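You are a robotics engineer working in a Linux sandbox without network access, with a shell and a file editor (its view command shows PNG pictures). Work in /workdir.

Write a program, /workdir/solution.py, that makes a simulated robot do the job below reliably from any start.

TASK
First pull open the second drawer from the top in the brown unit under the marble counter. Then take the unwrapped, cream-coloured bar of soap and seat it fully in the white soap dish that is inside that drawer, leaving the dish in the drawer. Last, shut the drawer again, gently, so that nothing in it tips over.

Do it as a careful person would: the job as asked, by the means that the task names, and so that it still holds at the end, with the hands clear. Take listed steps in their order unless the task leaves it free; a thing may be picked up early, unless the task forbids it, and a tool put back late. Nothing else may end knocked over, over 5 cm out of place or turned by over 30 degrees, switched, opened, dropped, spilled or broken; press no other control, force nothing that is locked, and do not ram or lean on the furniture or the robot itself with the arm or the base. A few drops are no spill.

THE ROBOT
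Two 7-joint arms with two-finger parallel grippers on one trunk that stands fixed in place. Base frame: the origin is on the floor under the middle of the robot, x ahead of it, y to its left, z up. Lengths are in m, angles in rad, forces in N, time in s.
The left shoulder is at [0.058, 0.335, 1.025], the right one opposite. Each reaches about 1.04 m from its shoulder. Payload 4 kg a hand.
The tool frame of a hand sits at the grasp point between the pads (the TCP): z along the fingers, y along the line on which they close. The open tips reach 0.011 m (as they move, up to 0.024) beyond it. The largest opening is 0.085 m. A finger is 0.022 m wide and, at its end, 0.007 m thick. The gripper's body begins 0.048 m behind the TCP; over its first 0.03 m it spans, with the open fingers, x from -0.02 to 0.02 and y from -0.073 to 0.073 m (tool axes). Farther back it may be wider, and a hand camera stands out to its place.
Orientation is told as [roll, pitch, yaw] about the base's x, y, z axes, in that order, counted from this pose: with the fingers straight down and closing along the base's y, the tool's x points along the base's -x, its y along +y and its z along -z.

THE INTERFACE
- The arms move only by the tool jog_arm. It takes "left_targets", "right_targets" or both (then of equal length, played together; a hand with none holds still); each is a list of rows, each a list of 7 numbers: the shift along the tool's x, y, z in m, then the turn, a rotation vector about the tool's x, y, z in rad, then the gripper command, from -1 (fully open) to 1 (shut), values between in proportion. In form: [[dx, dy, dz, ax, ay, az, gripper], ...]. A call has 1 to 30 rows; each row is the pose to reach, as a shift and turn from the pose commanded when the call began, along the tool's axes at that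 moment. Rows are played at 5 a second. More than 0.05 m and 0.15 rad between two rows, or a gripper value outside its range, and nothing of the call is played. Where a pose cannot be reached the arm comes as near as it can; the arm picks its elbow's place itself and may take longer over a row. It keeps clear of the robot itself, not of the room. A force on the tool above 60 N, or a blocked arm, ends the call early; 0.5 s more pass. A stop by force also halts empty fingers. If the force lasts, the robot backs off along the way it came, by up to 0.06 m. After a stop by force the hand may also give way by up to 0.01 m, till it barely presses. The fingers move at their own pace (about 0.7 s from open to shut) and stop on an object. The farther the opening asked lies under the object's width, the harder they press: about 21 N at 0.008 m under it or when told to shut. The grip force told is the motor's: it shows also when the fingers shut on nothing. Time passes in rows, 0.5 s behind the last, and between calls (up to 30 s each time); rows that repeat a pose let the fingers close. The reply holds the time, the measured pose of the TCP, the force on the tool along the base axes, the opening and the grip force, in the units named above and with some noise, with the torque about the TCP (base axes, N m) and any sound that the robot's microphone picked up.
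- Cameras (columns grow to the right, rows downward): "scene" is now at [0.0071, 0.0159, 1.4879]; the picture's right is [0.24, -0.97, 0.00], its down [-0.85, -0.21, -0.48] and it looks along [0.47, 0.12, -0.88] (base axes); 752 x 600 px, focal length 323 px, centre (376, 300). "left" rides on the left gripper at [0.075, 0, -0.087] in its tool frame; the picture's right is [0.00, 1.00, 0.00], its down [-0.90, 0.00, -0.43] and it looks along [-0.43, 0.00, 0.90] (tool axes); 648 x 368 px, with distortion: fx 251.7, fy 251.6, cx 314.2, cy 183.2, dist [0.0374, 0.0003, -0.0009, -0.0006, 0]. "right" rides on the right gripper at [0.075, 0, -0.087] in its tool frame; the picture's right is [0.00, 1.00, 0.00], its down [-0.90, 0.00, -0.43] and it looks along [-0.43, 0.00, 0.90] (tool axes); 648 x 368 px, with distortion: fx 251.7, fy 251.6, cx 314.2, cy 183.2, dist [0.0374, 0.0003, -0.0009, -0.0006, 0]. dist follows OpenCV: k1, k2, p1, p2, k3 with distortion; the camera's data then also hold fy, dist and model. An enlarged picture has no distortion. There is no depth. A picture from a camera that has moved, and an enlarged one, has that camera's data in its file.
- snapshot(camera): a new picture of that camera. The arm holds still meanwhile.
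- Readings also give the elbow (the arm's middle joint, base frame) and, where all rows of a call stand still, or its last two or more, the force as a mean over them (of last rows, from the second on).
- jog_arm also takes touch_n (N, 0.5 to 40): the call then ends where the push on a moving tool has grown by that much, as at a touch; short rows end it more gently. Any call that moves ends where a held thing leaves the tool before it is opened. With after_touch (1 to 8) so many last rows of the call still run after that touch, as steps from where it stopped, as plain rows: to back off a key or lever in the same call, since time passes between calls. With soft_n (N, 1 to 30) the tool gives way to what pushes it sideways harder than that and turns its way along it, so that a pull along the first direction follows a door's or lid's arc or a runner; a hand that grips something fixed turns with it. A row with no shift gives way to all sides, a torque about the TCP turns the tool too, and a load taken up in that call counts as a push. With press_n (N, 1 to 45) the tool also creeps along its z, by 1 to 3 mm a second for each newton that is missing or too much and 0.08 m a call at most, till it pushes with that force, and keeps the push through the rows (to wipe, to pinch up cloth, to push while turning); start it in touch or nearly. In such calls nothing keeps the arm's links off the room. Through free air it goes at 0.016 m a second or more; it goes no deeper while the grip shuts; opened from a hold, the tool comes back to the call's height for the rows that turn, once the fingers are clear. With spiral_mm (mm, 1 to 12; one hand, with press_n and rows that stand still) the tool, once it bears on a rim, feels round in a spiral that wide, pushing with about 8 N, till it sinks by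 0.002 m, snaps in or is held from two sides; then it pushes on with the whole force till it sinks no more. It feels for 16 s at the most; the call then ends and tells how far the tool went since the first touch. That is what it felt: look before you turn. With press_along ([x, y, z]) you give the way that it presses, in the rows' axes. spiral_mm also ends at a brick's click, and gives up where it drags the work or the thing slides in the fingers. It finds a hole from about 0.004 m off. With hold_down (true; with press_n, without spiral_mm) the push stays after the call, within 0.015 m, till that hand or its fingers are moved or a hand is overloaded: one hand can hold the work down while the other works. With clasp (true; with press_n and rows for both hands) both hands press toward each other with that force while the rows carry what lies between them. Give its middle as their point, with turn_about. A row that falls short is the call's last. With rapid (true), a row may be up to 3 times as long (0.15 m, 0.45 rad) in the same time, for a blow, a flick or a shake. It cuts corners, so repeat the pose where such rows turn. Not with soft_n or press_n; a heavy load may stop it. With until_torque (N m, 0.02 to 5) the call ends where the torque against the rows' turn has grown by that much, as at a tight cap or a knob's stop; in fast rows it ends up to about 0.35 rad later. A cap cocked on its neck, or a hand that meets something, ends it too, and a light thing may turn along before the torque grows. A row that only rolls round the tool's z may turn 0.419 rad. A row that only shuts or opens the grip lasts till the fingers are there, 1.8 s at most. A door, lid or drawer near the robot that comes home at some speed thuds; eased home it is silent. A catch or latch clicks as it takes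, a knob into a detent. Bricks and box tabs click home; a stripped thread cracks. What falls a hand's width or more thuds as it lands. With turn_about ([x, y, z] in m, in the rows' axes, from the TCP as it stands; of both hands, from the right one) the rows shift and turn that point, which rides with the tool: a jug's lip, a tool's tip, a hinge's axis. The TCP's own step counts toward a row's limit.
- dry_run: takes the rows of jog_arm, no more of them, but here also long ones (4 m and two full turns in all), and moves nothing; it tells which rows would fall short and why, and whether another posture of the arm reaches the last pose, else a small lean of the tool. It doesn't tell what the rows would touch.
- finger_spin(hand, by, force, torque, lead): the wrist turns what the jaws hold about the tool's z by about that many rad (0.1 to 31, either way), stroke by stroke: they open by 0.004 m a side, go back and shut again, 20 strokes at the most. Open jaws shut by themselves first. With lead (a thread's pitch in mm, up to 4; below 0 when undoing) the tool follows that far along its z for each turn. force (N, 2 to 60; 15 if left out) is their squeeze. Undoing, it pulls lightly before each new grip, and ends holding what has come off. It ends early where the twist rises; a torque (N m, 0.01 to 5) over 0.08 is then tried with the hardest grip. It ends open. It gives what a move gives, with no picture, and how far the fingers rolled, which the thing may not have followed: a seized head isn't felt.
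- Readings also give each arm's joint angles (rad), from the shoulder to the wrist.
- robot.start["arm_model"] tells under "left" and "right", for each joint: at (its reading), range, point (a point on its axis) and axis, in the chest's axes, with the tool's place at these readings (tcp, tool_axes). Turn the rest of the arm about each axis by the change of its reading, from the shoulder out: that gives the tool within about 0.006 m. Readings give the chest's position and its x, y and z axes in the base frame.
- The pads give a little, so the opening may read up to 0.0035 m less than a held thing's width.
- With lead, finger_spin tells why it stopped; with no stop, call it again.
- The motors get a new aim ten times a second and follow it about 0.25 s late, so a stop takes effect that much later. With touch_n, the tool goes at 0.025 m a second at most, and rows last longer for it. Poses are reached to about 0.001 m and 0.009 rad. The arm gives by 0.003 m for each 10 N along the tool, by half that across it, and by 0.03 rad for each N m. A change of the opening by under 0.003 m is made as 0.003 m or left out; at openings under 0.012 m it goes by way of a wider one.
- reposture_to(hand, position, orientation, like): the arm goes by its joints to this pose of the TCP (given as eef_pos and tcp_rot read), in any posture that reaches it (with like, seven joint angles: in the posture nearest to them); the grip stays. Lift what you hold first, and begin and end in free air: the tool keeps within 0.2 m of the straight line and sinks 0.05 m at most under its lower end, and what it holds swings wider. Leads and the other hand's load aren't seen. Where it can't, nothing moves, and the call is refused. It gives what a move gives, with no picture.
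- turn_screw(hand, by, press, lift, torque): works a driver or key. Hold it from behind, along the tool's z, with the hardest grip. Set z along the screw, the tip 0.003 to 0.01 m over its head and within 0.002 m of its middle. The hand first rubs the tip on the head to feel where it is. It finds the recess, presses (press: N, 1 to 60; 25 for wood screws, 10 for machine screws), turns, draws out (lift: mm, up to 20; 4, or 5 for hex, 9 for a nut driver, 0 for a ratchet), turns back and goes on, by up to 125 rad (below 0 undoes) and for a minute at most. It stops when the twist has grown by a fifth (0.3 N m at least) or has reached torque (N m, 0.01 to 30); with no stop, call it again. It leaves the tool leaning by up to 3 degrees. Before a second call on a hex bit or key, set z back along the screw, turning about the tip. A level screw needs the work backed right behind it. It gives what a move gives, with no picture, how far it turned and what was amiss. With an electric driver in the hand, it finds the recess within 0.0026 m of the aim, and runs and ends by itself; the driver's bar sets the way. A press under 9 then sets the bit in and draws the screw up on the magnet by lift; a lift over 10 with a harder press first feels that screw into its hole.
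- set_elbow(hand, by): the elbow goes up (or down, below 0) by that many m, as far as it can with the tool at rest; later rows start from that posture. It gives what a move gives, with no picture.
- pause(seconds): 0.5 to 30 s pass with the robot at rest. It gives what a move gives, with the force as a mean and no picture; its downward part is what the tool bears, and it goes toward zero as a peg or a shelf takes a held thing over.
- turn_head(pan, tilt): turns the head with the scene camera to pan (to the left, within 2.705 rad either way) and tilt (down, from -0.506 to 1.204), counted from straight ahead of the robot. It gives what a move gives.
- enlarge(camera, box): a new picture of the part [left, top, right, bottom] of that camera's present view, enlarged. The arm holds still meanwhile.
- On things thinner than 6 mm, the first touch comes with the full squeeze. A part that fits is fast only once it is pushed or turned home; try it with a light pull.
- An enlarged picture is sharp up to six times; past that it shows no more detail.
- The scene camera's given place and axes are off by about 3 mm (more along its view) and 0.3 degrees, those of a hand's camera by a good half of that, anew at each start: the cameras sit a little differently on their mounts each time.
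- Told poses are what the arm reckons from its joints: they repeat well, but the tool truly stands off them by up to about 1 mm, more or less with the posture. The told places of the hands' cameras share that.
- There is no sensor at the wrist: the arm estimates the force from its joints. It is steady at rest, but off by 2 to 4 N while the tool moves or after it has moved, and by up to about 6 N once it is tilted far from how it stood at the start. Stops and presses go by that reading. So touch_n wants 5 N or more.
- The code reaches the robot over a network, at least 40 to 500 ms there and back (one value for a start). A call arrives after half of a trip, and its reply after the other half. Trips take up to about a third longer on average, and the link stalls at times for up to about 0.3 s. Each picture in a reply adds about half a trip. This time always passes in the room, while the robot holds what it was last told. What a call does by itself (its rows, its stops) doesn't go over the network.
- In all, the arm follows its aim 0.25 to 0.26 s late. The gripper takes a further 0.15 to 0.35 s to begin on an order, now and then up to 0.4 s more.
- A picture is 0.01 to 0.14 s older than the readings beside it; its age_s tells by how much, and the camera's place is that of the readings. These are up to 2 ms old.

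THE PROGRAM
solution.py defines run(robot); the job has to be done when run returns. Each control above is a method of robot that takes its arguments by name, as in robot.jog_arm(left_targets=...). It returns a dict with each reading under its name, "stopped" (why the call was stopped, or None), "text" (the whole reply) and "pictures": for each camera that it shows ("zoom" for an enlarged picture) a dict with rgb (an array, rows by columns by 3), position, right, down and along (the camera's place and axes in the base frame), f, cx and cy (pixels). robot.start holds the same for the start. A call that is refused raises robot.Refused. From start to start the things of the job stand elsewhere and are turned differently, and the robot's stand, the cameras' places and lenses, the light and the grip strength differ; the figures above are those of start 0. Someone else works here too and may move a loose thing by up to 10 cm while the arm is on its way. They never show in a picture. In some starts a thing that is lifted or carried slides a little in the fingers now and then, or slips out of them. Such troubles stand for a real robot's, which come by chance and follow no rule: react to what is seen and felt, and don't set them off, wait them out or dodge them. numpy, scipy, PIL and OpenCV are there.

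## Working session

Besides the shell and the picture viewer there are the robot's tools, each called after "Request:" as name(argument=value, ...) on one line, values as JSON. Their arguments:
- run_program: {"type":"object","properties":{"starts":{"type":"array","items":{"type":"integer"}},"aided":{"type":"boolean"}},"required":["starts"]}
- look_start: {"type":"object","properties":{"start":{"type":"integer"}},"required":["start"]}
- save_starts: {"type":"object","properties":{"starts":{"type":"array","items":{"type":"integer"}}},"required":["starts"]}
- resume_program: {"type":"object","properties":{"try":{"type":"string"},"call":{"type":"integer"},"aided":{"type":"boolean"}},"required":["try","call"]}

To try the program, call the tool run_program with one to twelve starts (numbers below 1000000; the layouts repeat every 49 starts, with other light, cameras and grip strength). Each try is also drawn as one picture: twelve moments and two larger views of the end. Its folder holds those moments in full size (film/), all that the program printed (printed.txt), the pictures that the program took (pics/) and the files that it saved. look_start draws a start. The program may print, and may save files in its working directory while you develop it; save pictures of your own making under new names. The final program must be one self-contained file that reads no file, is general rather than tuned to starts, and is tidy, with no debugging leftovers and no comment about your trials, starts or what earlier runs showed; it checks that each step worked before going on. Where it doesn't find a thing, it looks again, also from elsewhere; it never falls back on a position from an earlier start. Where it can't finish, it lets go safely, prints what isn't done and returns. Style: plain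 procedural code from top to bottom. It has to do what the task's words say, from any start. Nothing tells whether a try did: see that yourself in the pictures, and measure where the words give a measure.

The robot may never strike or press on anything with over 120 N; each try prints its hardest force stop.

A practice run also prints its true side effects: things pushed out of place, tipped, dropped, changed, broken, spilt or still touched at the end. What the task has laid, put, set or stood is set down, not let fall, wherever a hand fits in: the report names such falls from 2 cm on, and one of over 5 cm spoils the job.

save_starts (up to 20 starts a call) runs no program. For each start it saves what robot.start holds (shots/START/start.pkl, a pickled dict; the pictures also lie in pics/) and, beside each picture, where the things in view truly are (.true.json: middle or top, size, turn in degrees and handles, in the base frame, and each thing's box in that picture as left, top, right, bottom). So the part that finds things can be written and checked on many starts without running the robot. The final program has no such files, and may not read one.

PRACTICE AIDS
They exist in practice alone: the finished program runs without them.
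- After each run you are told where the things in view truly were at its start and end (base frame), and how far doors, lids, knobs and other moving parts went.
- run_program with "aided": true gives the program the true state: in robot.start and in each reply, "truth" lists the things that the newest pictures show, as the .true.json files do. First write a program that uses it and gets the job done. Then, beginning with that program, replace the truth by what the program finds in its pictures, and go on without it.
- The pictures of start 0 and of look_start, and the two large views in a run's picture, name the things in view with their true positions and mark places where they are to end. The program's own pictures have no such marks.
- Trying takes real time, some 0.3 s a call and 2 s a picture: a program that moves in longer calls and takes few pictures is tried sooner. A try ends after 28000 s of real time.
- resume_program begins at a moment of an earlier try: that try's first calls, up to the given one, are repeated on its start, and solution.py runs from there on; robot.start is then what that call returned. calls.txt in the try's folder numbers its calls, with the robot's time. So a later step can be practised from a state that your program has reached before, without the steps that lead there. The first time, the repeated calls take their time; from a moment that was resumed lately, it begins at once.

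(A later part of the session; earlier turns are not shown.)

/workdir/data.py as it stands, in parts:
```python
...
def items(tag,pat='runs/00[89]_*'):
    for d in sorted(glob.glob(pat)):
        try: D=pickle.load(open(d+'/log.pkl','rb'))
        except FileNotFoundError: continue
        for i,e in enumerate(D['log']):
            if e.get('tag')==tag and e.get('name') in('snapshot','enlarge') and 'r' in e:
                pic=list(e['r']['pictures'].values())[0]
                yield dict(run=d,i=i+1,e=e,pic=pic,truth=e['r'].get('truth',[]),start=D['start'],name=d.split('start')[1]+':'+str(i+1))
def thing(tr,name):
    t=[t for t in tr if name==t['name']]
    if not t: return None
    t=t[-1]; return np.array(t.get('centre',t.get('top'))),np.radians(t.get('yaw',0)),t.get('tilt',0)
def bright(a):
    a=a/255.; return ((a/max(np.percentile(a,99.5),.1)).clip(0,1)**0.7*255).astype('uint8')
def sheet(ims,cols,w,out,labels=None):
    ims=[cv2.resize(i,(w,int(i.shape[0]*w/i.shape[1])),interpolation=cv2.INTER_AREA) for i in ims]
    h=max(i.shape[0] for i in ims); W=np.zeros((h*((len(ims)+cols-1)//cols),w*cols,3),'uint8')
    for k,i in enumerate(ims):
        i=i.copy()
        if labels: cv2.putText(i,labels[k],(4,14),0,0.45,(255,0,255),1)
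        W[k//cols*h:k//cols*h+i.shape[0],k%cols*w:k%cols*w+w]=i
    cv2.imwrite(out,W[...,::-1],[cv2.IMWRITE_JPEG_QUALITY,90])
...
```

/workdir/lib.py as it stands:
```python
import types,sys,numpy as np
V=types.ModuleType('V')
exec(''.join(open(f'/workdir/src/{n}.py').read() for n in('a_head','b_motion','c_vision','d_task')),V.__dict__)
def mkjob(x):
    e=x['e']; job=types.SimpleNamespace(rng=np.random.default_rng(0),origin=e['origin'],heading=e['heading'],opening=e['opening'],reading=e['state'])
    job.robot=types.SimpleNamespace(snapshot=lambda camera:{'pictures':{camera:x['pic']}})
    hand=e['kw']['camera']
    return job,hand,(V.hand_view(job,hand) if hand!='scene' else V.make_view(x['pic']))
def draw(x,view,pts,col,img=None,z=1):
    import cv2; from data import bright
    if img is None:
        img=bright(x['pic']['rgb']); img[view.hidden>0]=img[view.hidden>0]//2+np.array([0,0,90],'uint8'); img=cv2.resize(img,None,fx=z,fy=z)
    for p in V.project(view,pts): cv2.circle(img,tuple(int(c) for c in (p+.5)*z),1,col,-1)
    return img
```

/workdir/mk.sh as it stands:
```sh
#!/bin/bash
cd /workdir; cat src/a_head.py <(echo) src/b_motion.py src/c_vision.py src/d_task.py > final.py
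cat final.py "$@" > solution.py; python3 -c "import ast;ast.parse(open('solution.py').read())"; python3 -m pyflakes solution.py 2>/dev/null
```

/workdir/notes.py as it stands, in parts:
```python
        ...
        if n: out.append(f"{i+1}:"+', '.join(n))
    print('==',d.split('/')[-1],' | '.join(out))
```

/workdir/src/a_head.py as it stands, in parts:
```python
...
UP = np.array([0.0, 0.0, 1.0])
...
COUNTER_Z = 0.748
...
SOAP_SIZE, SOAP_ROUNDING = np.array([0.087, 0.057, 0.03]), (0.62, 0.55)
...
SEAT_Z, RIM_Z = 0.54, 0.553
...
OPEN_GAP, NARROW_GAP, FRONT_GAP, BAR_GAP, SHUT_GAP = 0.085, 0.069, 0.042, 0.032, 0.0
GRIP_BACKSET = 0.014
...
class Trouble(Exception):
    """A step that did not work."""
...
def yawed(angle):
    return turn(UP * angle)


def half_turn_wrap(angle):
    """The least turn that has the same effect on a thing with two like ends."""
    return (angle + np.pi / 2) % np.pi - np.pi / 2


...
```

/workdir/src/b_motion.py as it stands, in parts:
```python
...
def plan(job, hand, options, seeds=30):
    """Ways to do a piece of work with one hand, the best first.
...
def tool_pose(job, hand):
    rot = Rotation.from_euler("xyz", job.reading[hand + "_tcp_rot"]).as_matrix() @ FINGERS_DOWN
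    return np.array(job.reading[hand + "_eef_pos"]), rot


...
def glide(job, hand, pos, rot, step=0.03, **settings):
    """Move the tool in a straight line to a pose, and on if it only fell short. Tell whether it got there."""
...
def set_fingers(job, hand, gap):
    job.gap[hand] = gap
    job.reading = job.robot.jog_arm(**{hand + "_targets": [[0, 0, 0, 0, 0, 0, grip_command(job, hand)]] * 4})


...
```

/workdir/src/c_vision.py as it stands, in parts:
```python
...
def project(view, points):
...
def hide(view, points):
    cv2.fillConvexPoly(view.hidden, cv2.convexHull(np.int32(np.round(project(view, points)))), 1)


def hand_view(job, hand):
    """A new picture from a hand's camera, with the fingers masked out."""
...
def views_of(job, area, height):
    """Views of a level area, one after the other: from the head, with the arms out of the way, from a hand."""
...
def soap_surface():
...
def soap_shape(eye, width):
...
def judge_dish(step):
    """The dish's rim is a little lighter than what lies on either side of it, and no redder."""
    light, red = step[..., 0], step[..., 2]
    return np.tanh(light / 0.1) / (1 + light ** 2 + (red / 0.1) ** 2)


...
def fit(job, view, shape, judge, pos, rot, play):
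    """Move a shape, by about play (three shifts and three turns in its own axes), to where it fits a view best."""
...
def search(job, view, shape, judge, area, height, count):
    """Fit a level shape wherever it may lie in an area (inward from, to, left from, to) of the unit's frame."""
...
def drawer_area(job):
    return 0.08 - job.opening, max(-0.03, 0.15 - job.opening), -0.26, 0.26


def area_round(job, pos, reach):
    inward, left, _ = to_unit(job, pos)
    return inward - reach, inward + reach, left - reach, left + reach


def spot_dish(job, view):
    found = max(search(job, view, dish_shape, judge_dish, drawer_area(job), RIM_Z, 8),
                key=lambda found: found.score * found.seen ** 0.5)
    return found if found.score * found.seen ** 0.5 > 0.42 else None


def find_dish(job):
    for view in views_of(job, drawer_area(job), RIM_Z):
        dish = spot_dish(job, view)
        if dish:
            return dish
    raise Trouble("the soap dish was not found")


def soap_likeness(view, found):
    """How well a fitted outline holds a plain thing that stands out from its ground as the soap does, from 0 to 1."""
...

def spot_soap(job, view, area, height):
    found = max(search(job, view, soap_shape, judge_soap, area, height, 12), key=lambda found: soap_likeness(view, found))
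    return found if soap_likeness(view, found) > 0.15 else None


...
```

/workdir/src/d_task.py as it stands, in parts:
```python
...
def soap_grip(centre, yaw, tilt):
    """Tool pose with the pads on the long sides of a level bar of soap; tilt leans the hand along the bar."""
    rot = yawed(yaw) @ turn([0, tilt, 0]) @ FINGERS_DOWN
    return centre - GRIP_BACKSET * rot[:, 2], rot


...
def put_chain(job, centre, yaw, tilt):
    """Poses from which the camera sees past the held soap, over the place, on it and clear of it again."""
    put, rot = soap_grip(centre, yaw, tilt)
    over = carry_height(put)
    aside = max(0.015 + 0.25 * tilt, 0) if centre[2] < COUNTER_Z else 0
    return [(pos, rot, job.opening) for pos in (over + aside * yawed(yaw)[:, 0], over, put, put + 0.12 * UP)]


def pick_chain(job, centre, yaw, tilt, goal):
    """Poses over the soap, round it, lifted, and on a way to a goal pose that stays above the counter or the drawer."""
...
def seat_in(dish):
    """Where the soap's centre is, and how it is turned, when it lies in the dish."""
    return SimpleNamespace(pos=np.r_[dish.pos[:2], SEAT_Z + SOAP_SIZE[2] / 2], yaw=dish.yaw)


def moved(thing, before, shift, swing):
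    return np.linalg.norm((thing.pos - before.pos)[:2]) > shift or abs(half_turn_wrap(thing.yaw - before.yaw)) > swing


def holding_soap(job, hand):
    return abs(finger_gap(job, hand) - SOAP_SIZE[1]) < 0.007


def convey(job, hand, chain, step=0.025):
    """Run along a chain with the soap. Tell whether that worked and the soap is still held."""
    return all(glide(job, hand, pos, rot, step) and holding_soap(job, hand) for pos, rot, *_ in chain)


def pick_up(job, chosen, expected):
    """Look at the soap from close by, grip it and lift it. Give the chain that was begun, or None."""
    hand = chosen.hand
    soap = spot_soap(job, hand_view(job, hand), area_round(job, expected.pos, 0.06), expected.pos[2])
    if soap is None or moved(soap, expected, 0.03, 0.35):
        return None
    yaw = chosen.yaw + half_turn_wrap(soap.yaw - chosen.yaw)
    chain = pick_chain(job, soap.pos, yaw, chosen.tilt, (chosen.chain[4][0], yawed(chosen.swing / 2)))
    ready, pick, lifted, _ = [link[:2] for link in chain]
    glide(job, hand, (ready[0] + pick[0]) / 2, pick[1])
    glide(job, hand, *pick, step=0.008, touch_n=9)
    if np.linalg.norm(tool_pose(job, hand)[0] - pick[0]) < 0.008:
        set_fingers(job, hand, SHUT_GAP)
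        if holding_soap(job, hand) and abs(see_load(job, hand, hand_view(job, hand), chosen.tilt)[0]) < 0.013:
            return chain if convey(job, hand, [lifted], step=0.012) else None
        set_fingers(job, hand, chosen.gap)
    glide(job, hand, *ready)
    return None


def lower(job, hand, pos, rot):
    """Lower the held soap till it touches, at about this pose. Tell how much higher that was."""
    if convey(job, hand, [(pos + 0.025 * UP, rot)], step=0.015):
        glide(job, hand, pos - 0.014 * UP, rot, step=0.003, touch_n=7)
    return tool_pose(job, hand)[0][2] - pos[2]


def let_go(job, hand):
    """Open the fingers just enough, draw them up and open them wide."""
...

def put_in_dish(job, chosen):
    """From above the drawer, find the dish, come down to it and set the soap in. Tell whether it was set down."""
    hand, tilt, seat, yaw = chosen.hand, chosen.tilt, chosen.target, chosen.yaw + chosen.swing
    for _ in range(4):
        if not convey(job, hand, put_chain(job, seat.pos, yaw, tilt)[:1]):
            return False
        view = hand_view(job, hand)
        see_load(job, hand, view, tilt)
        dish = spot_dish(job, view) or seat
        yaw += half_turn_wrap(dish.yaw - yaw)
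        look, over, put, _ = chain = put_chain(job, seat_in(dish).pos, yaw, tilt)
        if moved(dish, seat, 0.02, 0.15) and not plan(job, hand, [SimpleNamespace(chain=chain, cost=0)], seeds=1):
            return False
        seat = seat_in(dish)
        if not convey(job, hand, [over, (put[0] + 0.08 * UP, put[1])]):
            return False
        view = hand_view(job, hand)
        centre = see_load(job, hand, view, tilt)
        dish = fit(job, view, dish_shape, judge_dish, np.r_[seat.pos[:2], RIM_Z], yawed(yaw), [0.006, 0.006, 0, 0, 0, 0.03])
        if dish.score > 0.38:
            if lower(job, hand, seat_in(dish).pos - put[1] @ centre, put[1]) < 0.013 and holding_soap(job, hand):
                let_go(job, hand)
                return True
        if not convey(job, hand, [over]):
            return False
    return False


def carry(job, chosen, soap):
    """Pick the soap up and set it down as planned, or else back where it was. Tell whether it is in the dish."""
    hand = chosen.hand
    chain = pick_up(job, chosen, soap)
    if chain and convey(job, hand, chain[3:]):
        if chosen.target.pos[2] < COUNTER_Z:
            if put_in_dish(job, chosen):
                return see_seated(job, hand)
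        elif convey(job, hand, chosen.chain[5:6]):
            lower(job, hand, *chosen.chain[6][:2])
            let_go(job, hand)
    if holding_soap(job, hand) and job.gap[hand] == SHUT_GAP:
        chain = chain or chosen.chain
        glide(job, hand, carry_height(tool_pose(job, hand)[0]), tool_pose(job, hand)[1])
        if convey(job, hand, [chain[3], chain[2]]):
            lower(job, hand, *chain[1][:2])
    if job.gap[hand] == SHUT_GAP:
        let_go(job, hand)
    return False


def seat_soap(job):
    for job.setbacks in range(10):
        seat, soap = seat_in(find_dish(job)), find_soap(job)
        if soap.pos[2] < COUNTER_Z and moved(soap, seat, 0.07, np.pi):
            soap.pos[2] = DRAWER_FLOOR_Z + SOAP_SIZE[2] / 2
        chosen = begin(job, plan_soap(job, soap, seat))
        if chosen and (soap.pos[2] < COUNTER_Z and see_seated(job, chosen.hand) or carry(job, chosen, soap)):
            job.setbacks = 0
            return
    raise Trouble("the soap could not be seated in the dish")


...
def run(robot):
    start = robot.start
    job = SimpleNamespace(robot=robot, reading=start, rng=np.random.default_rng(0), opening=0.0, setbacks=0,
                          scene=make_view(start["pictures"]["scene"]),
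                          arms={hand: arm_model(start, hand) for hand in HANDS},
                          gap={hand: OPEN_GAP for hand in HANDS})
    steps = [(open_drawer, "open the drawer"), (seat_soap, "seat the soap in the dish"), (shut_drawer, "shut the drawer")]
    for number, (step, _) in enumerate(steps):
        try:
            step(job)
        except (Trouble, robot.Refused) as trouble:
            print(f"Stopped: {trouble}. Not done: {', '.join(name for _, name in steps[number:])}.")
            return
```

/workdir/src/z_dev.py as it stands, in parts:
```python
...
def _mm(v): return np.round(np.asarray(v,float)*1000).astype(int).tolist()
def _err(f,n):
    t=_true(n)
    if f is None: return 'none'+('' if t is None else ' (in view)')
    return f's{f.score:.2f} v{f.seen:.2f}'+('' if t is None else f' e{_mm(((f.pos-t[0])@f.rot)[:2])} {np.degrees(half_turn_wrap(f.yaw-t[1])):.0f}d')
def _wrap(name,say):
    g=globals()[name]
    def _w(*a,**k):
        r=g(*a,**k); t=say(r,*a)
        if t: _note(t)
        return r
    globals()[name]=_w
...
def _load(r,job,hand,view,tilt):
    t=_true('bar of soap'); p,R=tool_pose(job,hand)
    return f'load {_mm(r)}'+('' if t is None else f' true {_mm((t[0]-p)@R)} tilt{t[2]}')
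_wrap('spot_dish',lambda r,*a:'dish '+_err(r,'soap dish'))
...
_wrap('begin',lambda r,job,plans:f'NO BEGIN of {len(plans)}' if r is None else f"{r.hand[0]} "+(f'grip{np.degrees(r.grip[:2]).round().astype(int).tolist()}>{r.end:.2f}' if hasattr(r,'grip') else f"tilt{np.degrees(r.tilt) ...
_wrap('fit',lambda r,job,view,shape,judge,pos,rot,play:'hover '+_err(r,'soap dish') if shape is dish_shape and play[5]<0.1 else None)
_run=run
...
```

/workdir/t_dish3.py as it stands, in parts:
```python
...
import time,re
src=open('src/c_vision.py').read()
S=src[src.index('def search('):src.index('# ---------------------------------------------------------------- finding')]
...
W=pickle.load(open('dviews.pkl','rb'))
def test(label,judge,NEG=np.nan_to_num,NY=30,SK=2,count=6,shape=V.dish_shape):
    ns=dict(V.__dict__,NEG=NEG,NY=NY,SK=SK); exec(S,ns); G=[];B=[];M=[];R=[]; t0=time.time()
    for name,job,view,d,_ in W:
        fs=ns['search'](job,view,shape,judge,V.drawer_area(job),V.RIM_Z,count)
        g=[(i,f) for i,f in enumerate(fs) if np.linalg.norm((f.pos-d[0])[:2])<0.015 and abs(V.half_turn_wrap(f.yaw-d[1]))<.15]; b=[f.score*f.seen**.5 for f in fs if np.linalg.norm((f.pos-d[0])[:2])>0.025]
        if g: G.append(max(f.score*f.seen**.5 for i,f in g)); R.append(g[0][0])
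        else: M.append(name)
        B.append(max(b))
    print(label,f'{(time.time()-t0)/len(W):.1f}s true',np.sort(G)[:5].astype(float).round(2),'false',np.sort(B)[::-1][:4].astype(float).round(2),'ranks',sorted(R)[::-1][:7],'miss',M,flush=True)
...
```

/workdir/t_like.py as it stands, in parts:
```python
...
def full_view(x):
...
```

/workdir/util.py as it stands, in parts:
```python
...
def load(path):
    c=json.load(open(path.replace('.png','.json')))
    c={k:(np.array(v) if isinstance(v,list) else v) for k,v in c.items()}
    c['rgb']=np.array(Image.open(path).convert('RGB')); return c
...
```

```bash
cd /workdir && cat > t_load.py <<'E'
from t_like import *
np.set_printoptions(precision=2,suppress=True,linewidth=200)
if not os.path.exists('lviews.pkl'):
  W=[]
  for pat in('runs/00[89]_*','runs/014_start0','runs/016_*'):
   for tag in('load','soap','pick_up','put_in_dish','see_seated','seated'):
    for x in items(tag,pat):
        d=thing(x['truth'],'bar of soap')
        if d is None or d[2]>8: continue
        job,hand,view=full_view(x); job.robot=None; W.append((x['name'],job,hand,view,d,job.reading[hand+'_finger_gap']<0.06))
  pickle.dump(W,open('lviews.pkl','wb'))
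W=pickle.load(open('lviews.pkl','rb'))
def test(label,judge):
    H=[];F=[]
    for name,job,hand,view,d,held in W:
        pos,rot=V.tool_pose(job,hand); level=V.yawed(d[1])
        if held:
            yaw=np.arctan2(-rot[1,0],-rot[0,0]); level=V.yawed(yaw)
            f=V.fit(job,view,V.soap_shape,judge,pos+V.GRIP_BACKSET*rot[:,2],level,[0.014,0.004,0,0,0,0])
            n=V.fit(job,view,V.soap_shape,judge,d[0],level,[0.002,0.003,0,0,0,0])
            H.append((round(abs((f.pos-d[0])@level[:,0])*1000),name,round(float(f.score-n.score),2)))
        else:
            f=V.fit(job,view,V.soap_shape,judge,d[0],level,[0.014,0.01,0,0,0,0.15])
            F.append((round(np.linalg.norm((f.pos-d[0])[:2])*1000),name))
    print(label,len(H),'held',sorted(H)[::-1][:5],'\n  ',len(F),'free',sorted(F)[::-1][:6],np.mean([f[0] for f in F]).round(1),flush=True)
if __name__=='__main__':
    test('now',V.judge_soap)
    def mk(a,b,c,neg):
        def j(step):
            light,blue=step[...,0],step[...,1]
            return np.tanh(np.hypot(np.maximum(light,-0.5*light)/a,blue/b))/(1+(np.maximum(light,-neg*light)/1.2)**2+(blue/c)**2)
        return j
    test('neg3',mk(.15,.07,1,3)); test('neg2 hue',mk(.2,.05,1.5,2)); test('neg3 hue',mk(.25,.05,1.5,3))
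E
python3 t_load.py 2>&1 | grep -v Warn
```

```text
now 56 held [(17, '7:69', 0.02), (5, '1:47', 0.16), (4, '1:54', -0.03), (4, '1:51', 0.09), (4, '12:32', -0.11)] 
   67 free [(11, '26:21'), (5, '8:36'), (5, '3:22'), (5, '26:82'), (5, '26:55'), (5, '26:38')] 2.5
neg3 56 held [(17, '7:69', 0.18), (5, '1:47', 0.22), (5, '12:32', -0.1), (4, '1:54', -0.03), (4, '1:51', 0.12)] 
   67 free [(11, '26:21'), (5, '8:36'), (5, '3:22'), (5, '26:82'), (5, '26:55'), (4, '8:22')] 2.3
neg2 hue 56 held [(17, '7:69', 0.16), (5, '1:47', 0.28), (5, '12:32', -0.08), (4, '30:29', -0.03), (4, '1:54', -0.02)] 
   67 free [(11, '26:21'), (5, '8:36'), (5, '3:22'), (5, '2:22'), (5, '26:82'), (5, '26:55')] 2.5
neg3 hue 56 held [(16, '7:69', 0.16), (5, '1:47', 0.17), (5, '12:32', -0.07), (4, '30:29', 0.05), (4, '1:54', -0.01)] 
   67 free [(11, '26:21'), (5, '8:36'), (5, '3:22'), (5, '26:82'), (5, '26:55'), (5, '1:60')] 2.6
```

```bash
cd /workdir && cat > t_load2.py <<'E'
from t_load import *
ims=[];labs=[]
for name,job,hand,view,d,held in W:
    if name not in('26:21','7:69','1:47','26:22'): continue
    level=V.yawed(d[1]); f=V.fit(job,view,V.soap_shape,V.judge_soap,d[0],level,[0.014,0.01,0,0,0,0.15*(not held)])
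    l,b,r=view.colour.transpose(2,0,1); g=l-b/3-r/2; rgb=np.exp(np.dstack([g+r,g,g+r/2+b]))-4
    img=cv2.resize(bright(rgb.clip(0,255)),None,fx=3,fy=3)
    for pos,rot,col in((f.pos,f.rot,(255,0,0)),(d[0],level,(0,160,0))):
      for p in V.project(view,pos+V.soap_shape((view.eye-pos)@rot,0)[0][::2]@rot.T): cv2.circle(img,tuple(int(c) for c in (p+.5)*3),2,col,-1)
    c=V.project(view,f.pos)*3; r=int(3*0.06*view.focal[0]/np.linalg.norm(f.pos-view.eye))
    ims.append(cv2.getRectSubPix(img,(2*r,2*r),(float(c[0]),float(c[1])))); labs.append(f'{name}')
sheet(ims,5,330,'pics/t_show.jpg',labs)
E
python3 t_load2.py
```

```text
(no output)
```

View /workdir/pics/t_show.jpg

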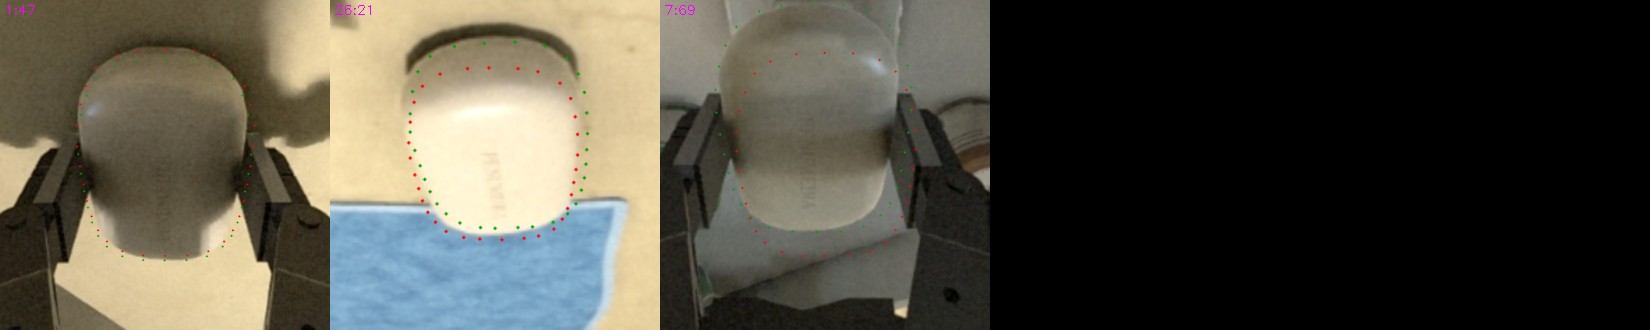

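```bash
cd /workdir && python3 - <<'E'
def sub(path,a,b):
    s=open(path).read(); assert s.count(a)==1,(path,a,s.count(a)); open(path,'w').write(s.replace(a,b))
def between(path,a,b,new):
    s=open(path).read(); i=s.index(a); j=s.index(b,i) if b else len(s); open(path,'w').write(s[:i]+new+s[j:])
c='src/c_vision.py'; d='src/d_task.py'
sub(c,'return np.tanh(light / 0.1) / (1 + light ** 2','return np.tanh(np.maximum(light, 0) / 0.1) / (1 + light ** 2')
between(c,'def spot_dish','def find_dish','''def spot_dish(job, view, before=None):
    """The dish in a view, or None. Where it was seen before, a fainter outline will do."""
    fits = [(found, 0) for found in search(job, view, dish_shape, judge_dish, drawer_area(job), RIM_Z, 8)]
    if before:
        fits.append((fit_dish(job, view, before, 0.012), 0.1))
    marks = [found.score * found.seen ** 0.5 + credit for found, credit in fits]
    return fits[np.argmax(marks)][0] if max(marks) > 0.48 else None


''')
sub(c,'def spot_dish','''def fit_dish(job, view, near, play):
    return fit(job, view, dish_shape, judge_dish, np.r_[near.pos[:2], RIM_Z], yawed(near.yaw), [play, play, 0, 0, 0, 5 * play])


def spot_dish''')
between(c,'def spot_soap','',"""def spot_soap(job, view, area, height, least=0.14):
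    found = max(search(job, view, soap_shape, judge_soap, area, height, 12), key=lambda found: soap_likeness(view, found))
    return found if soap_likeness(view, found) > least else None


def find_soap(job):
    \"\"\"Look for the soap on the counter; after a setback, there and in the open drawer by turns.\"\"\"
    places = [((0.0, 0.42, -0.26, 0.55), COUNTER_Z)] + [(drawer_area(job), SEAT_Z)] * (job.setbacks > 0)
    places = [(area, floor + SOAP_SIZE[2] / 2, views_of(job, area, floor)) for area, floor in places]
    for area, height, views in places * 5:
        view = next(views, None)
        soap = view and spot_soap(job, view, area, height, least=0.19)
        if soap:
            return soap
    raise Trouble("the soap was not found")


def see_load(job, hand, view, tilt):
    \"\"\"Follow where the held soap's centre is, in the tool's axes. The soap is then masked out of the view.\"\"\"
    pos, rot = tool_pose(job, hand)
    level = rot @ soap_grip(np.zeros(3), 0, tilt)[1].T
    near, far = (fit(job, view, soap_shape, judge_soap, pos + rot @ job.load, level, [play, 0.003, 0, 0, 0, 0])
                 for play in (0.002, 0.014))
    found = far if far.score > near.score + 0.1 else near
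    job.load = (found.pos - pos) @ rot * [1, 0, 1]
    hide(view, found.pos + 1.08 * soap_surface() @ found.rot.T)


def see_seated(job, hand, seat):
    \"\"\"Tell whether the hand's camera shows the soap lying square in the middle of the dish.\"\"\"
    view = hand_view(job, hand)
    dish = spot_dish(job, view, seat)
    soap = dish and spot_soap(job, view, area_round(job, dish.pos, 0.03), SEAT_Z + SOAP_SIZE[2] / 2)
    if not soap:
        return False
    along, across, _ = np.abs((soap.pos - dish.pos) @ dish.rot)
    return along < 0.01 and across < 0.007 and abs(half_turn_wrap(soap.yaw - dish.yaw)) < 0.2
""")
between(d,'def pick_up','def lower','''def pick_up(job, chosen, soap):
    """Come down to the soap, looking on the way, grip it and lift it. Give the chain that was begun, or None."""
    hand, chain = chosen.hand, chosen.chain
    for share, step in ((0.5, 0.02), (1, 0.008)):
        seen = spot_soap(job, hand_view(job, hand), area_round(job, soap.pos, 0.06), soap.pos[2])
        if seen is None or moved(seen, soap, 0.03, 0.35):
            break
        yaw = chosen.yaw + half_turn_wrap(seen.yaw - chosen.yaw)
        chain = pick_chain(job, seen.pos, yaw, chosen.tilt, (chosen.chain[4][0], yawed(chosen.swing / 2)))
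        ready, pick, _ = [link[0] for link in chain[:3]]
        glide(job, hand, ready + share * (pick - ready), chain[1][1], step, touch_n=9)
    if np.linalg.norm(tool_pose(job, hand)[0] - chain[1][0]) < 0.008:
        set_fingers(job, hand, SHUT_GAP)
        if holding_soap(job, hand):
            job.load = GRIP_BACKSET * UP
            see_load(job, hand, hand_view(job, hand), chosen.tilt)
            if abs(job.load[0]) < 0.013:
                return chain if convey(job, hand, chain[2:3], step=0.012) else None
        set_fingers(job, hand, chosen.gap)
    glide(job, hand, *chain[0][:2])
    return None


''')
between(d,'def put_in_dish','def carry(','''def put_in_dish(job, chosen):
    """From above the drawer, find the dish, come down to it and set the soap in. Tell whether it is seated."""
    hand, tilt, seat, yaw = chosen.hand, chosen.tilt, chosen.target, chosen.yaw + chosen.swing
    for _ in range(4):
        if not convey(job, hand, put_chain(job, seat.pos, yaw, tilt)[:1]):
            return False
        view = hand_view(job, hand)
        see_load(job, hand, view, tilt)
        dish = spot_dish(job, view, seat) or seat
        yaw += half_turn_wrap(dish.yaw - yaw)
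        look, over, put, _ = chain = put_chain(job, seat_in(dish).pos, yaw, tilt)
        if moved(dish, seat, 0.02, 0.15) and not plan(job, hand, [SimpleNamespace(chain=chain, cost=0)], seeds=1):
            return False
        seat = seat_in(dish)
        if not convey(job, hand, [over, (put[0] + 0.08 * UP, put[1])]):
            return False
        view = hand_view(job, hand)
        see_load(job, hand, view, tilt)
        dish = fit_dish(job, view, seat, 0.006)
        if dish.score > 0.45:
            if lower(job, hand, seat_in(dish).pos - put[1] @ job.load, put[1]) < 0.013 and holding_soap(job, hand):
                let_go(job, hand)
                return see_seated(job, hand, seat)
        if not convey(job, hand, [over]):
            return False
    return False


''')
sub(d,'''            if put_in_dish(job, chosen):
                return see_seated(job, hand)
''','''            if put_in_dish(job, chosen):
                return True
''')
sub(d,'see_seated(job, chosen.hand) or','see_seated(job, chosen.hand, seat) or')
sub(d,'opening=0.0, setbacks=0,','opening=0.0, load=None, setbacks=0,')
z='src/z_dev.py'
sub(z,"return f'load {_mm(r)}'","return f'load {_mm(job.load)}'")
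sub(z,"_wrap('fit',lambda r,job,view,shape,judge,pos,rot,play:'hover '+_err(r,'soap dish') if shape is dish_shape and play[5]<0.1 else None)","_wrap('fit_dish',lambda r,job,view,near,play:'hover '+_err(r,'soap dish') if play<0.01 else None)")
sub('notes.py',"' | '.join(out))","' | '.join(out).replace(' v1.00','').replace('handle True','H').replace(', ',','))")
E
sed -i 's/^def test(label,judge,NEG/def test0(label,judge,NEG/' t_dish3.py; rm dc.pkl; python3 - <<'E'
import sys; sys.argv=['x']
from t_dish5 import *
print('coarse misses',[w[0] for w,fs in zip(W,C) if min(np.linalg.norm((f.pos-w[3][0])[:2]) for f in fs)>0.017])
print('wrong best',[w[0] for w,fs in zip(W,C) if np.linalg.norm((max(fs,key=lambda f:f.score*f.seen**.5).pos-w[3][0])[:2])>0.017])
print(sorted(int(np.argmin([np.linalg.norm((f.pos-w[3][0])[:2]) for f in fs])) for w,fs in zip(W,C))[-8:])
E
./mk.sh src/z_dev.py
```

```text
79
coarse misses []
wrong best []
[0, 0, 0, 0, 1, 1, 1, 1]
```

Request:
run_program(starts=[2,3,6,8,9,17,18,19,20,21,22,23], aided=true)

```text
start 2: the program ran to its end; ended at 184 s after 81 calls; force stops 0; side effects: none; picture: runs/017_start2/film.png
truly, at the start (base frame, m): second vanity drawer middle [0.941, 0.187, 0.538], slid to 0.0 (shut 0.0, open 0.575); bar of soap middle [0.912, 0.075, 0.763], turned 153.0 degrees
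truly, at the end (base frame, m): second vanity drawer middle [0.941, 0.187, 0.538], slid to 0.0 (shut 0.0, open 0.575); bar of soap middle [0.859, 0.052, 0.555], turned -157.0 degrees; soap dish middle [0.858, 0.052, 0.542], turned -159.0 degrees; body butter jar middle [0.725, 0.212, 0.555], turned -45.0 degrees; top vanity drawer middle [0.941, 0.187, 0.653], slid to 0.0 (shut 0.0, open 0.575); lid middle [0.923, 0.255, 0.578], turned -45.0 degrees; third vanity drawer middle [0.941, 0.187, 0.423], slid to 0.0 (shut 0.0, open 0.575); clay mask jar middle [0.923, 0.255, 0.555], turned -45.0 degrees
truly, parts that move: second vanity drawer slides from 0 (shut) to 575 (open) mm: 0 at the start, 0 to 343.8 on the way, 0 at the end; top vanity drawer slides from 0 (shut) to 575 (open) mm: 0 at the start, 0 to 0 on the way, 0 at the end; third vanity drawer slides from 0 (shut) to 575 (open) mm: 0 at the start, 0 to 0 on the way, 0 at the end; bottom vanity drawer slides from 0 (shut) to 575 (open) mm: 0 at the start, 0 to 0 on the way, 0 at the end; socket switch turns from -7 (shut) to 7 (open) degrees: -7 at the start, -7 to -7 on the way, -7 at the end; soap pump bottle pump slides from 0 (shut) to 13 (open) mm: -0 at the start, -0 to -0 on the way, -0 at the end; spray bottle trigger turns from 0 (shut) to 20 (open) degrees: -0 at the start, -0 to -0 on the way, -0 at the end

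start 3: the program ran to its end; ended at 130 s after 63 calls; force stops 0; side effects: none; picture: runs/017_start3/film.png
truly, at the start (base frame, m): second vanity drawer middle [0.87, 0.399, 0.538], slid to 0.0 (shut 0.0, open 0.575); bar of soap middle [0.715, 0.467, 0.763], turned -129.0 degrees
truly, at the end (base frame, m): second vanity drawer middle [0.87, 0.399, 0.538], slid to 0.0 (shut 0.0, open 0.575); bar of soap middle [0.828, 0.32, 0.555], turned -143.0 degrees; soap dish middle [0.827, 0.32, 0.542], turned 38.0 degrees; lid middle [0.655, 0.424, 0.578], turned -45.0 degrees; body butter jar middle [0.655, 0.424, 0.555], turned -45.0 degrees; medicine box middle [0.966, 0.24, 0.561], turned -40.0 degrees; top vanity drawer middle [0.87, 0.399, 0.653], slid to 0.0 (shut 0.0, open 0.575); medicine box middle [0.998, 0.272, 0.561], turned -48.0 degrees; lid middle [0.853, 0.467, 0.578], turned -45.0 degrees; third vanity drawer middle [0.87, 0.399, 0.423], slid to 0.0 (shut 0.0, open 0.575); clay mask jar middle [0.853, 0.467, 0.555], turned -45.0 degrees
truly, parts that move: second vanity drawer slides from 0 (shut) to 575 (open) mm: 0 at the start, 0 to 342.7 on the way, 0 at the end; top vanity drawer slides from 0 (shut) to 575 (open) mm: 0 at the start, 0 to 0 on the way, 0 at the end; third vanity drawer slides from 0 (shut) to 575 (open) mm: 0 at the start, 0 to 0 on the way, 0 at the end; bottom vanity drawer slides from 0 (shut) to 575 (open) mm: 0 at the start, 0 to 0 on the way, 0 at the end

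start 6: the program ran to its end; ended at 181 s after 87 calls; force stops 0; side effects: none; picture: runs/017_start6/film.png
truly, at the start (base frame, m): second vanity drawer middle [0.729, 0.4, 0.538], slid to 0.0 (shut 0.0, open 0.575); bar of soap middle [0.608, 0.174, 0.763], turned -125.0 degrees
truly, at the end (base frame, m): second vanity drawer middle [0.729, 0.4, 0.538], slid to 0.0 (shut 0.0, open 0.575); bar of soap middle [0.745, 0.159, 0.555], turned 141.0 degrees; soap dish middle [0.751, 0.157, 0.542], turned -38.0 degrees; lid middle [0.513, 0.424, 0.578], turned -45.0 degrees; body butter jar middle [0.513, 0.424, 0.555], turned -45.0 degrees; top vanity drawer middle [0.729, 0.4, 0.653], slid to 0.0 (shut 0.0, open 0.575); medicine box middle [0.824, 0.241, 0.561], turned -40.0 degrees; lid middle [0.711, 0.467, 0.578], turned -45.0 degrees; medicine box middle [0.856, 0.273, 0.561], turned -48.0 degrees; third vanity drawer middle [0.729, 0.4, 0.423], slid to 0.0 (shut 0.0, open 0.575); clay mask jar middle [0.711, 0.467, 0.555], turned -45.0 degrees
truly, parts that move: second vanity drawer slides from 0 (shut) to 575 (open) mm: 0 at the start, 0 to 339 on the way, 0 at the end; top vanity drawer slides from 0 (shut) to 575 (open) mm: 0 at the start, 0 to 0 on the way, 0 at the end; third vanity drawer slides from 0 (shut) to 575 (open) mm: 0 at the start, 0 to 0 on the way, 0 at the end; bottom vanity drawer slides from 0 (shut) to 575 (open) mm: 0 at the start, 0 to 0 on the way, 0 at the end

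start 8: the program ran to its end; ended at 107 s after 55 calls; force stops 0; side effects: none; picture: runs/017_start8/film.png
truly, at the start (base frame, m): second vanity drawer middle [0.87, 0.47, 0.538], slid to 0.0 (shut 0.0, open 0.575); bar of soap middle [0.65, 0.636, 0.763], turned -123.0 degrees
truly, at the end (base frame, m): second vanity drawer middle [0.87, 0.47, 0.538], slid to 0.0 (shut 0.0, open 0.575); bar of soap middle [0.839, 0.392, 0.555], turned -133.0 degrees; lid middle [0.655, 0.495, 0.578], turned -45.0 degrees; body butter jar middle [0.655, 0.495, 0.555], turned -45.0 degrees; soap dish middle [0.841, 0.391, 0.542], turned 47.0 degrees; top vanity drawer middle [0.87, 0.47, 0.653], slid to 0.0 (shut 0.0, open 0.575); medicine box middle [0.966, 0.311, 0.561], turned -40.0 degrees; lid middle [0.853, 0.537, 0.578], turned -45.0 degrees; third vanity drawer middle [0.87, 0.47, 0.423], slid to 0.0 (shut 0.0, open 0.575); clay mask jar middle [0.853, 0.537, 0.555], turned -45.0 degrees; medicine box middle [0.998, 0.343, 0.561], turned -48.0 degrees
truly, parts that move: second vanity drawer slides from 0 (shut) to 575 (open) mm: 0 at the start, 0 to 345 on the way, 0 at the end; top vanity drawer slides from 0 (shut) to 575 (open) mm: 0 at the start, 0 to 0 on the way, 0 at the end; third vanity drawer slides from 0 (shut) to 575 (open) mm: 0 at the start, 0 to 0 on the way, 0 at the end; bottom vanity drawer slides from 0 (shut) to 575 (open) mm: 0 at the start, 0 to 0 on the way, 0 at the end; soap pump bottle pump slides from 0 (shut) to 13 (open) mm: -0 at the start, -0 to -0 on the way, -0 at the end

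start 9: the program ran to its end; ended at 140 s after 74 calls; force stops 0; side effects: none; picture: runs/017_start9/film.png
truly, at the start (base frame, m): second vanity drawer middle [0.941, 0.47, 0.538], slid to 0.0 (shut 0.0, open 0.575); bar of soap middle [0.756, 0.5, 0.763], turned -36.0 degrees
truly, at the end (base frame, m): second vanity drawer middle [0.941, 0.47, 0.538], slid to 0.0 (shut 0.0, open 0.575); bar of soap middle [0.836, 0.427, 0.555], turned -30.0 degrees; soap dish middle [0.833, 0.429, 0.542], turned -30.0 degrees; lid middle [0.725, 0.495, 0.578], turned -45.0 degrees; top vanity drawer middle [0.941, 0.47, 0.653], slid to 0.0 (shut 0.0, open 0.575); medicine box middle [1.036, 0.312, 0.561], turned -40.0 degrees; lid middle [0.923, 0.538, 0.578], turned -45.0 degrees; medicine box middle [1.068, 0.343, 0.561], turned -48.0 degrees; clay mask jar middle [0.923, 0.538, 0.555], turned -45.0 degrees; third vanity drawer middle [0.941, 0.47, 0.423], slid to 0.0 (shut 0.0, open 0.575)
truly, parts that move: second vanity drawer slides from 0 (shut) to 575 (open) mm: 0 at the start, 0 to 345.3 on the way, 0 at the end; top vanity drawer slides from 0 (shut) to 575 (open) mm: 0 at the start, 0 to 0 on the way, 0 at the end; third vanity drawer slides from 0 (shut) to 575 (open) mm: 0 at the start, 0 to 0 on the way, 0 at the end; bottom vanity drawer slides from 0 (shut) to 575 (open) mm: 0 at the start, 0 to 0 on the way, 0 at the end

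start 17: the program ran to its end; ended at 226 s after 108 calls; force stops 0; side effects: none; picture: runs/017_start17/film.png
truly, at the start (base frame, m): second vanity drawer middle [1.048, -0.183, 0.538], slid to 0.0 (shut 0.0, open 0.575); bar of soap middle [0.854, 0.03, 0.763], turned -7.0 degrees
truly, at the end (base frame, m): second vanity drawer middle [1.048, -0.183, 0.538], slid to 0.0 (shut 0.0, open 0.575); bar of soap middle [0.947, -0.151, 0.555], turned -3.0 degrees; soap dish middle [0.945, -0.152, 0.542], turned 175.0 degrees; lid middle [0.913, -0.013, 0.578], turned -90.0 degrees; top vanity drawer middle [1.048, -0.183, 0.653], slid to 0.0 (shut 0.0, open 0.575); lid middle [1.083, -0.123, 0.578], turned -90.0 degrees; medicine box middle [1.003, -0.363, 0.561], turned -85.0 degrees; blue cloth middle [1.159, -0.334, 0.749], its own corners [[1.012, -0.479, 0.749], [1.293, -0.481, 0.749], [1.301, -0.198, 0.749], [1.02, -0.195, 0.749]], 100% lying open; clay mask jar middle [1.083, -0.123, 0.555], turned -90.0 degrees; medicine box middle [1.048, -0.363, 0.561], turned -93.0 degrees; third vanity drawer middle [1.048, -0.183, 0.423], slid to 0.0 (shut 0.0, open 0.575)
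truly, parts that move: second vanity drawer slides from 0 (shut) to 575 (open) mm: 0 at the start, 0 to 347 on the way, 0 at the end; top vanity drawer slides from 0 (shut) to 575 (open) mm: 0 at the start, 0 to 0 on the way, 0 at the end; third vanity drawer slides from 0 (shut) to 575 (open) mm: 0 at the start, 0 to 0 on the way, 0 at the end; bottom vanity drawer slides from 0 (shut) to 575 (open) mm: 0 at the start, 0 to 0 on the way, 0 at the end

start 18: the program ran to its end; ended at 176 s after 83 calls; force stops 0; side effects: none; picture: runs/017_start18/film.png
truly, at the start (base frame, m): second vanity drawer middle [0.799, 0.329, 0.538], slid to 0.0 (shut 0.0, open 0.575); bar of soap middle [0.684, 0.269, 0.763], turned -90.0 degrees; top vanity drawer middle [0.799, 0.329, 0.653], slid to 0.0 (shut 0.0, open 0.575)
truly, at the end (base frame, m): second vanity drawer middle [0.799, 0.329, 0.538], slid to 0.0 (shut 0.0, open 0.575); bar of soap middle [0.788, 0.137, 0.555], turned -75.0 degrees; soap dish middle [0.788, 0.135, 0.542], turned -74.0 degrees; lid middle [0.584, 0.354, 0.578], turned -45.0 degrees; body butter jar middle [0.584, 0.354, 0.555], turned -45.0 degrees; top vanity drawer middle [0.799, 0.329, 0.653], slid to 0.0 (shut 0.0, open 0.575); medicine box middle [0.895, 0.17, 0.561], turned -40.0 degrees; lid middle [0.782, 0.396, 0.578], turned -45.0 degrees; clay mask jar middle [0.782, 0.396, 0.555], turned -45.0 degrees; third vanity drawer middle [0.799, 0.329, 0.423], slid to 0.0 (shut 0.0, open 0.575); medicine box middle [0.927, 0.202, 0.561], turned -48.0 degrees
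truly, parts that move: second vanity drawer slides from 0 (shut) to 575 (open) mm: 0 at the start, 0 to 343.8 on the way, 0 at the end; top vanity drawer slides from 0 (shut) to 575 (open) mm: 0 at the start, 0 to 0 on the way, 0 at the end; third vanity drawer slides from 0 (shut) to 575 (open) mm: 0 at the start, 0 to 0 on the way, 0 at the end; bottom vanity drawer slides from 0 (shut) to 575 (open) mm: 0 at the start, 0 to 0 on the way, 0 at the end

start 19: the program ran to its end; ended at 133 s after 55 calls; force stops 0; side effects: none; picture: runs/017_start19/film.png
truly, at the start (base frame, m): second vanity drawer middle [0.941, 0.329, 0.538], slid to 0.0 (shut 0.0, open 0.575); bar of soap middle [0.794, 0.178, 0.763], turned -179.0 degrees
truly, at the end (base frame, m): second vanity drawer middle [0.941, 0.329, 0.538], slid to 0.0 (shut 0.0, open 0.575); bar of soap middle [0.932, 0.128, 0.555], turned 114.0 degrees; soap dish middle [0.933, 0.126, 0.542], turned 113.0 degrees; lid middle [0.725, 0.354, 0.578], turned -45.0 degrees; top vanity drawer middle [0.941, 0.329, 0.653], slid to 0.0 (shut 0.0, open 0.575); medicine box middle [1.037, 0.17, 0.561], turned -40.0 degrees; lid middle [0.923, 0.396, 0.578], turned -45.0 degrees; clay mask jar middle [0.923, 0.396, 0.555], turned -45.0 degrees; medicine box middle [1.068, 0.202, 0.561], turned -48.0 degrees; third vanity drawer middle [0.941, 0.329, 0.423], slid to 0.0 (shut 0.0, open 0.575)
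truly, parts that move: second vanity drawer slides from 0 (shut) to 575 (open) mm: 0 at the start, 0 to 339.6 on the way, 0 at the end; top vanity drawer slides from 0 (shut) to 575 (open) mm: 0 at the start, 0 to 0 on the way, 0 at the end; third vanity drawer slides from 0 (shut) to 575 (open) mm: 0 at the start, 0 to 0 on the way, 0 at the end; bottom vanity drawer slides from 0 (shut) to 575 (open) mm: 0 at the start, 0 to 0 on the way, 0 at the end

start 20: the program ran to its end; ended at 126 s after 55 calls; force stops 0; side effects: none; picture: runs/017_start20/film.png
truly, at the start (base frame, m): second vanity drawer middle [0.87, 0.4, 0.538], slid to 0.0 (shut 0.0, open 0.575); bar of soap middle [0.735, 0.217, 0.763], turned 159.0 degrees; top vanity drawer middle [0.87, 0.4, 0.653], slid to 0.0 (shut 0.0, open 0.575)
truly, at the end (base frame, m): second vanity drawer middle [0.87, 0.4, 0.538], slid to -0.0 (shut 0.0, open 0.575); bar of soap middle [0.9, 0.148, 0.555], turned 169.0 degrees; lid middle [0.655, 0.425, 0.578], turned -45.0 degrees; soap dish middle [0.903, 0.147, 0.542], turned -11.0 degrees; top vanity drawer middle [0.87, 0.4, 0.653], slid to 0.0 (shut 0.0, open 0.575); medicine box middle [0.966, 0.241, 0.561], turned -40.0 degrees; lid middle [0.853, 0.467, 0.578], turned -45.0 degrees; medicine box middle [0.998, 0.273, 0.561], turned -48.0 degrees; clay mask jar middle [0.853, 0.467, 0.555], turned -45.0 degrees; third vanity drawer middle [0.87, 0.4, 0.423], slid to 0.0 (shut 0.0, open 0.575)
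truly, parts that move: second vanity drawer slides from 0 (shut) to 575 (open) mm: 0 at the start, 0 to 340.2 on the way, -0 at the end; top vanity drawer slides from 0 (shut) to 575 (open) mm: 0 at the start, 0 to 0 on the way, 0 at the end; third vanity drawer slides from 0 (shut) to 575 (open) mm: 0 at the start, 0 to 0 on the way, 0 at the end; bottom vanity drawer slides from 0 (shut) to 575 (open) mm: 0 at the start, 0 to 0 on the way, 0 at the end

start 21: the program ran to its end; ended at 113 s after 55 calls; force stops 0; side effects: none; picture: runs/017_start21/film.png
truly, at the start (base frame, m): second vanity drawer middle [0.941, 0.328, 0.538], slid to 0.0 (shut 0.0, open 0.575); bar of soap middle [0.739, 0.357, 0.763], turned -177.0 degrees
truly, at the end (base frame, m): second vanity drawer middle [0.941, 0.328, 0.538], slid to 0.0 (shut 0.0, open 0.575); bar of soap middle [0.86, 0.237, 0.555], turned 110.0 degrees; soap dish middle [0.863, 0.233, 0.542], turned -70.0 degrees; lid middle [0.725, 0.354, 0.578], turned -45.0 degrees; body butter jar middle [0.725, 0.354, 0.555], turned -45.0 degrees; medicine box middle [1.037, 0.17, 0.561], turned -40.0 degrees; top vanity drawer middle [0.941, 0.328, 0.653], slid to 0.0 (shut 0.0, open 0.575); lid middle [0.923, 0.396, 0.578], turned -45.0 degrees; medicine box middle [1.068, 0.202, 0.561], turned -48.0 degrees; third vanity drawer middle [0.941, 0.328, 0.423], slid to 0.0 (shut 0.0, open 0.575); clay mask jar middle [0.923, 0.396, 0.555], turned -45.0 degrees
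truly, parts that move: second vanity drawer slides from 0 (shut) to 575 (open) mm: 0 at the start, 0 to 339.1 on the way, 0 at the end; top vanity drawer slides from 0 (shut) to 575 (open) mm: 0 at the start, 0 to 0 on the way, 0 at the end; third vanity drawer slides from 0 (shut) to 575 (open) mm: 0 at the start, 0 to 0 on the way, 0 at the end; bottom vanity drawer slides from 0 (shut) to 575 (open) mm: 0 at the start, 0 to 0 on the way, 0 at the end

start 22: the program ran to its end; ended at 173 s after 84 calls; force stops 0; side effects: none; picture: runs/017_start22/film.png
truly, at the start (base frame, m): second vanity drawer middle [0.941, 0.329, 0.538], slid to 0.0 (shut 0.0, open 0.575); bar of soap middle [0.864, 0.143, 0.763], turned 119.0 degrees
truly, at the end (base frame, m): second vanity drawer middle [0.941, 0.329, 0.538], slid to 0.0 (shut 0.0, open 0.575); bar of soap middle [0.877, 0.278, 0.555], turned -53.0 degrees; lid middle [0.725, 0.354, 0.578], turned -45.0 degrees; body butter jar middle [0.725, 0.354, 0.555], turned -45.0 degrees; soap dish middle [0.878, 0.278, 0.542], turned -54.0 degrees; top vanity drawer middle [0.941, 0.329, 0.653], slid to 0.0 (shut 0.0, open 0.575); medicine box middle [1.037, 0.17, 0.561], turned -40.0 degrees; lid middle [0.923, 0.396, 0.578], turned -45.0 degrees; clay mask jar middle [0.923, 0.396, 0.555], turned -45.0 degrees; third vanity drawer middle [0.941, 0.329, 0.423], slid to 0.0 (shut 0.0, open 0.575); medicine box middle [1.068, 0.202, 0.561], turned -48.0 degrees
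truly, parts that move: second vanity drawer slides from 0 (shut) to 575 (open) mm: 0 at the start, 0 to 338.8 on the way, 0 at the end; top vanity drawer slides from 0 (shut) to 575 (open) mm: 0 at the start, 0 to 0 on the way, 0 at the end; third vanity drawer slides from 0 (shut) to 575 (open) mm: 0 at the start, 0 to 0 on the way, 0 at the end; bottom vanity drawer slides from 0 (shut) to 575 (open) mm: 0 at the start, 0 to 0 on the way, 0 at the end; spray bottle trigger turns from 0 (shut) to 20 (open) degrees: -0 at the start, -0 to -0 on the way, -0 at the end

start 23: the program ran to its end; ended at 125 s after 56 calls; force stops 0; side effects: none; picture: runs/017_start23/film.png
truly, at the start (base frame, m): second vanity drawer middle [0.87, 0.329, 0.538], slid to 0.0 (shut 0.0, open 0.575); bar of soap middle [0.82, 0.201, 0.763], turned 38.0 degrees
truly, at the end (base frame, m): second vanity drawer middle [0.87, 0.329, 0.538], slid to 0.0 (shut 0.0, open 0.575); bar of soap middle [0.798, 0.232, 0.555], turned 6.0 degrees; soap dish middle [0.797, 0.231, 0.542], turned -173.0 degrees; lid middle [0.655, 0.354, 0.578], turned -45.0 degrees; body butter jar middle [0.655, 0.354, 0.555], turned -45.0 degrees; top vanity drawer middle [0.87, 0.329, 0.653], slid to 0.0 (shut 0.0, open 0.575); medicine box middle [0.966, 0.17, 0.561], turned -40.0 degrees; lid middle [0.853, 0.396, 0.578], turned -45.0 degrees; clay mask jar middle [0.853, 0.396, 0.555], turned -45.0 degrees; third vanity drawer middle [0.87, 0.329, 0.423], slid to 0.0 (shut 0.0, open 0.575); medicine box middle [0.998, 0.202, 0.561], turned -48.0 degrees
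truly, parts that move: second vanity drawer slides from 0 (shut) to 575 (open) mm: 0 at the start, 0 to 341.5 on the way, 0 at the end; top vanity drawer slides from 0 (shut) to 575 (open) mm: 0 at the start, 0 to 0 on the way, 0 at the end; third vanity drawer slides from 0 (shut) to 575 (open) mm: 0 at the start, 0 to 0 on the way, 0 at the end; bottom vanity drawer slides from 0 (shut) to 575 (open) mm: 0 at the start, 0 to 0 on the way, 0 at the end
```

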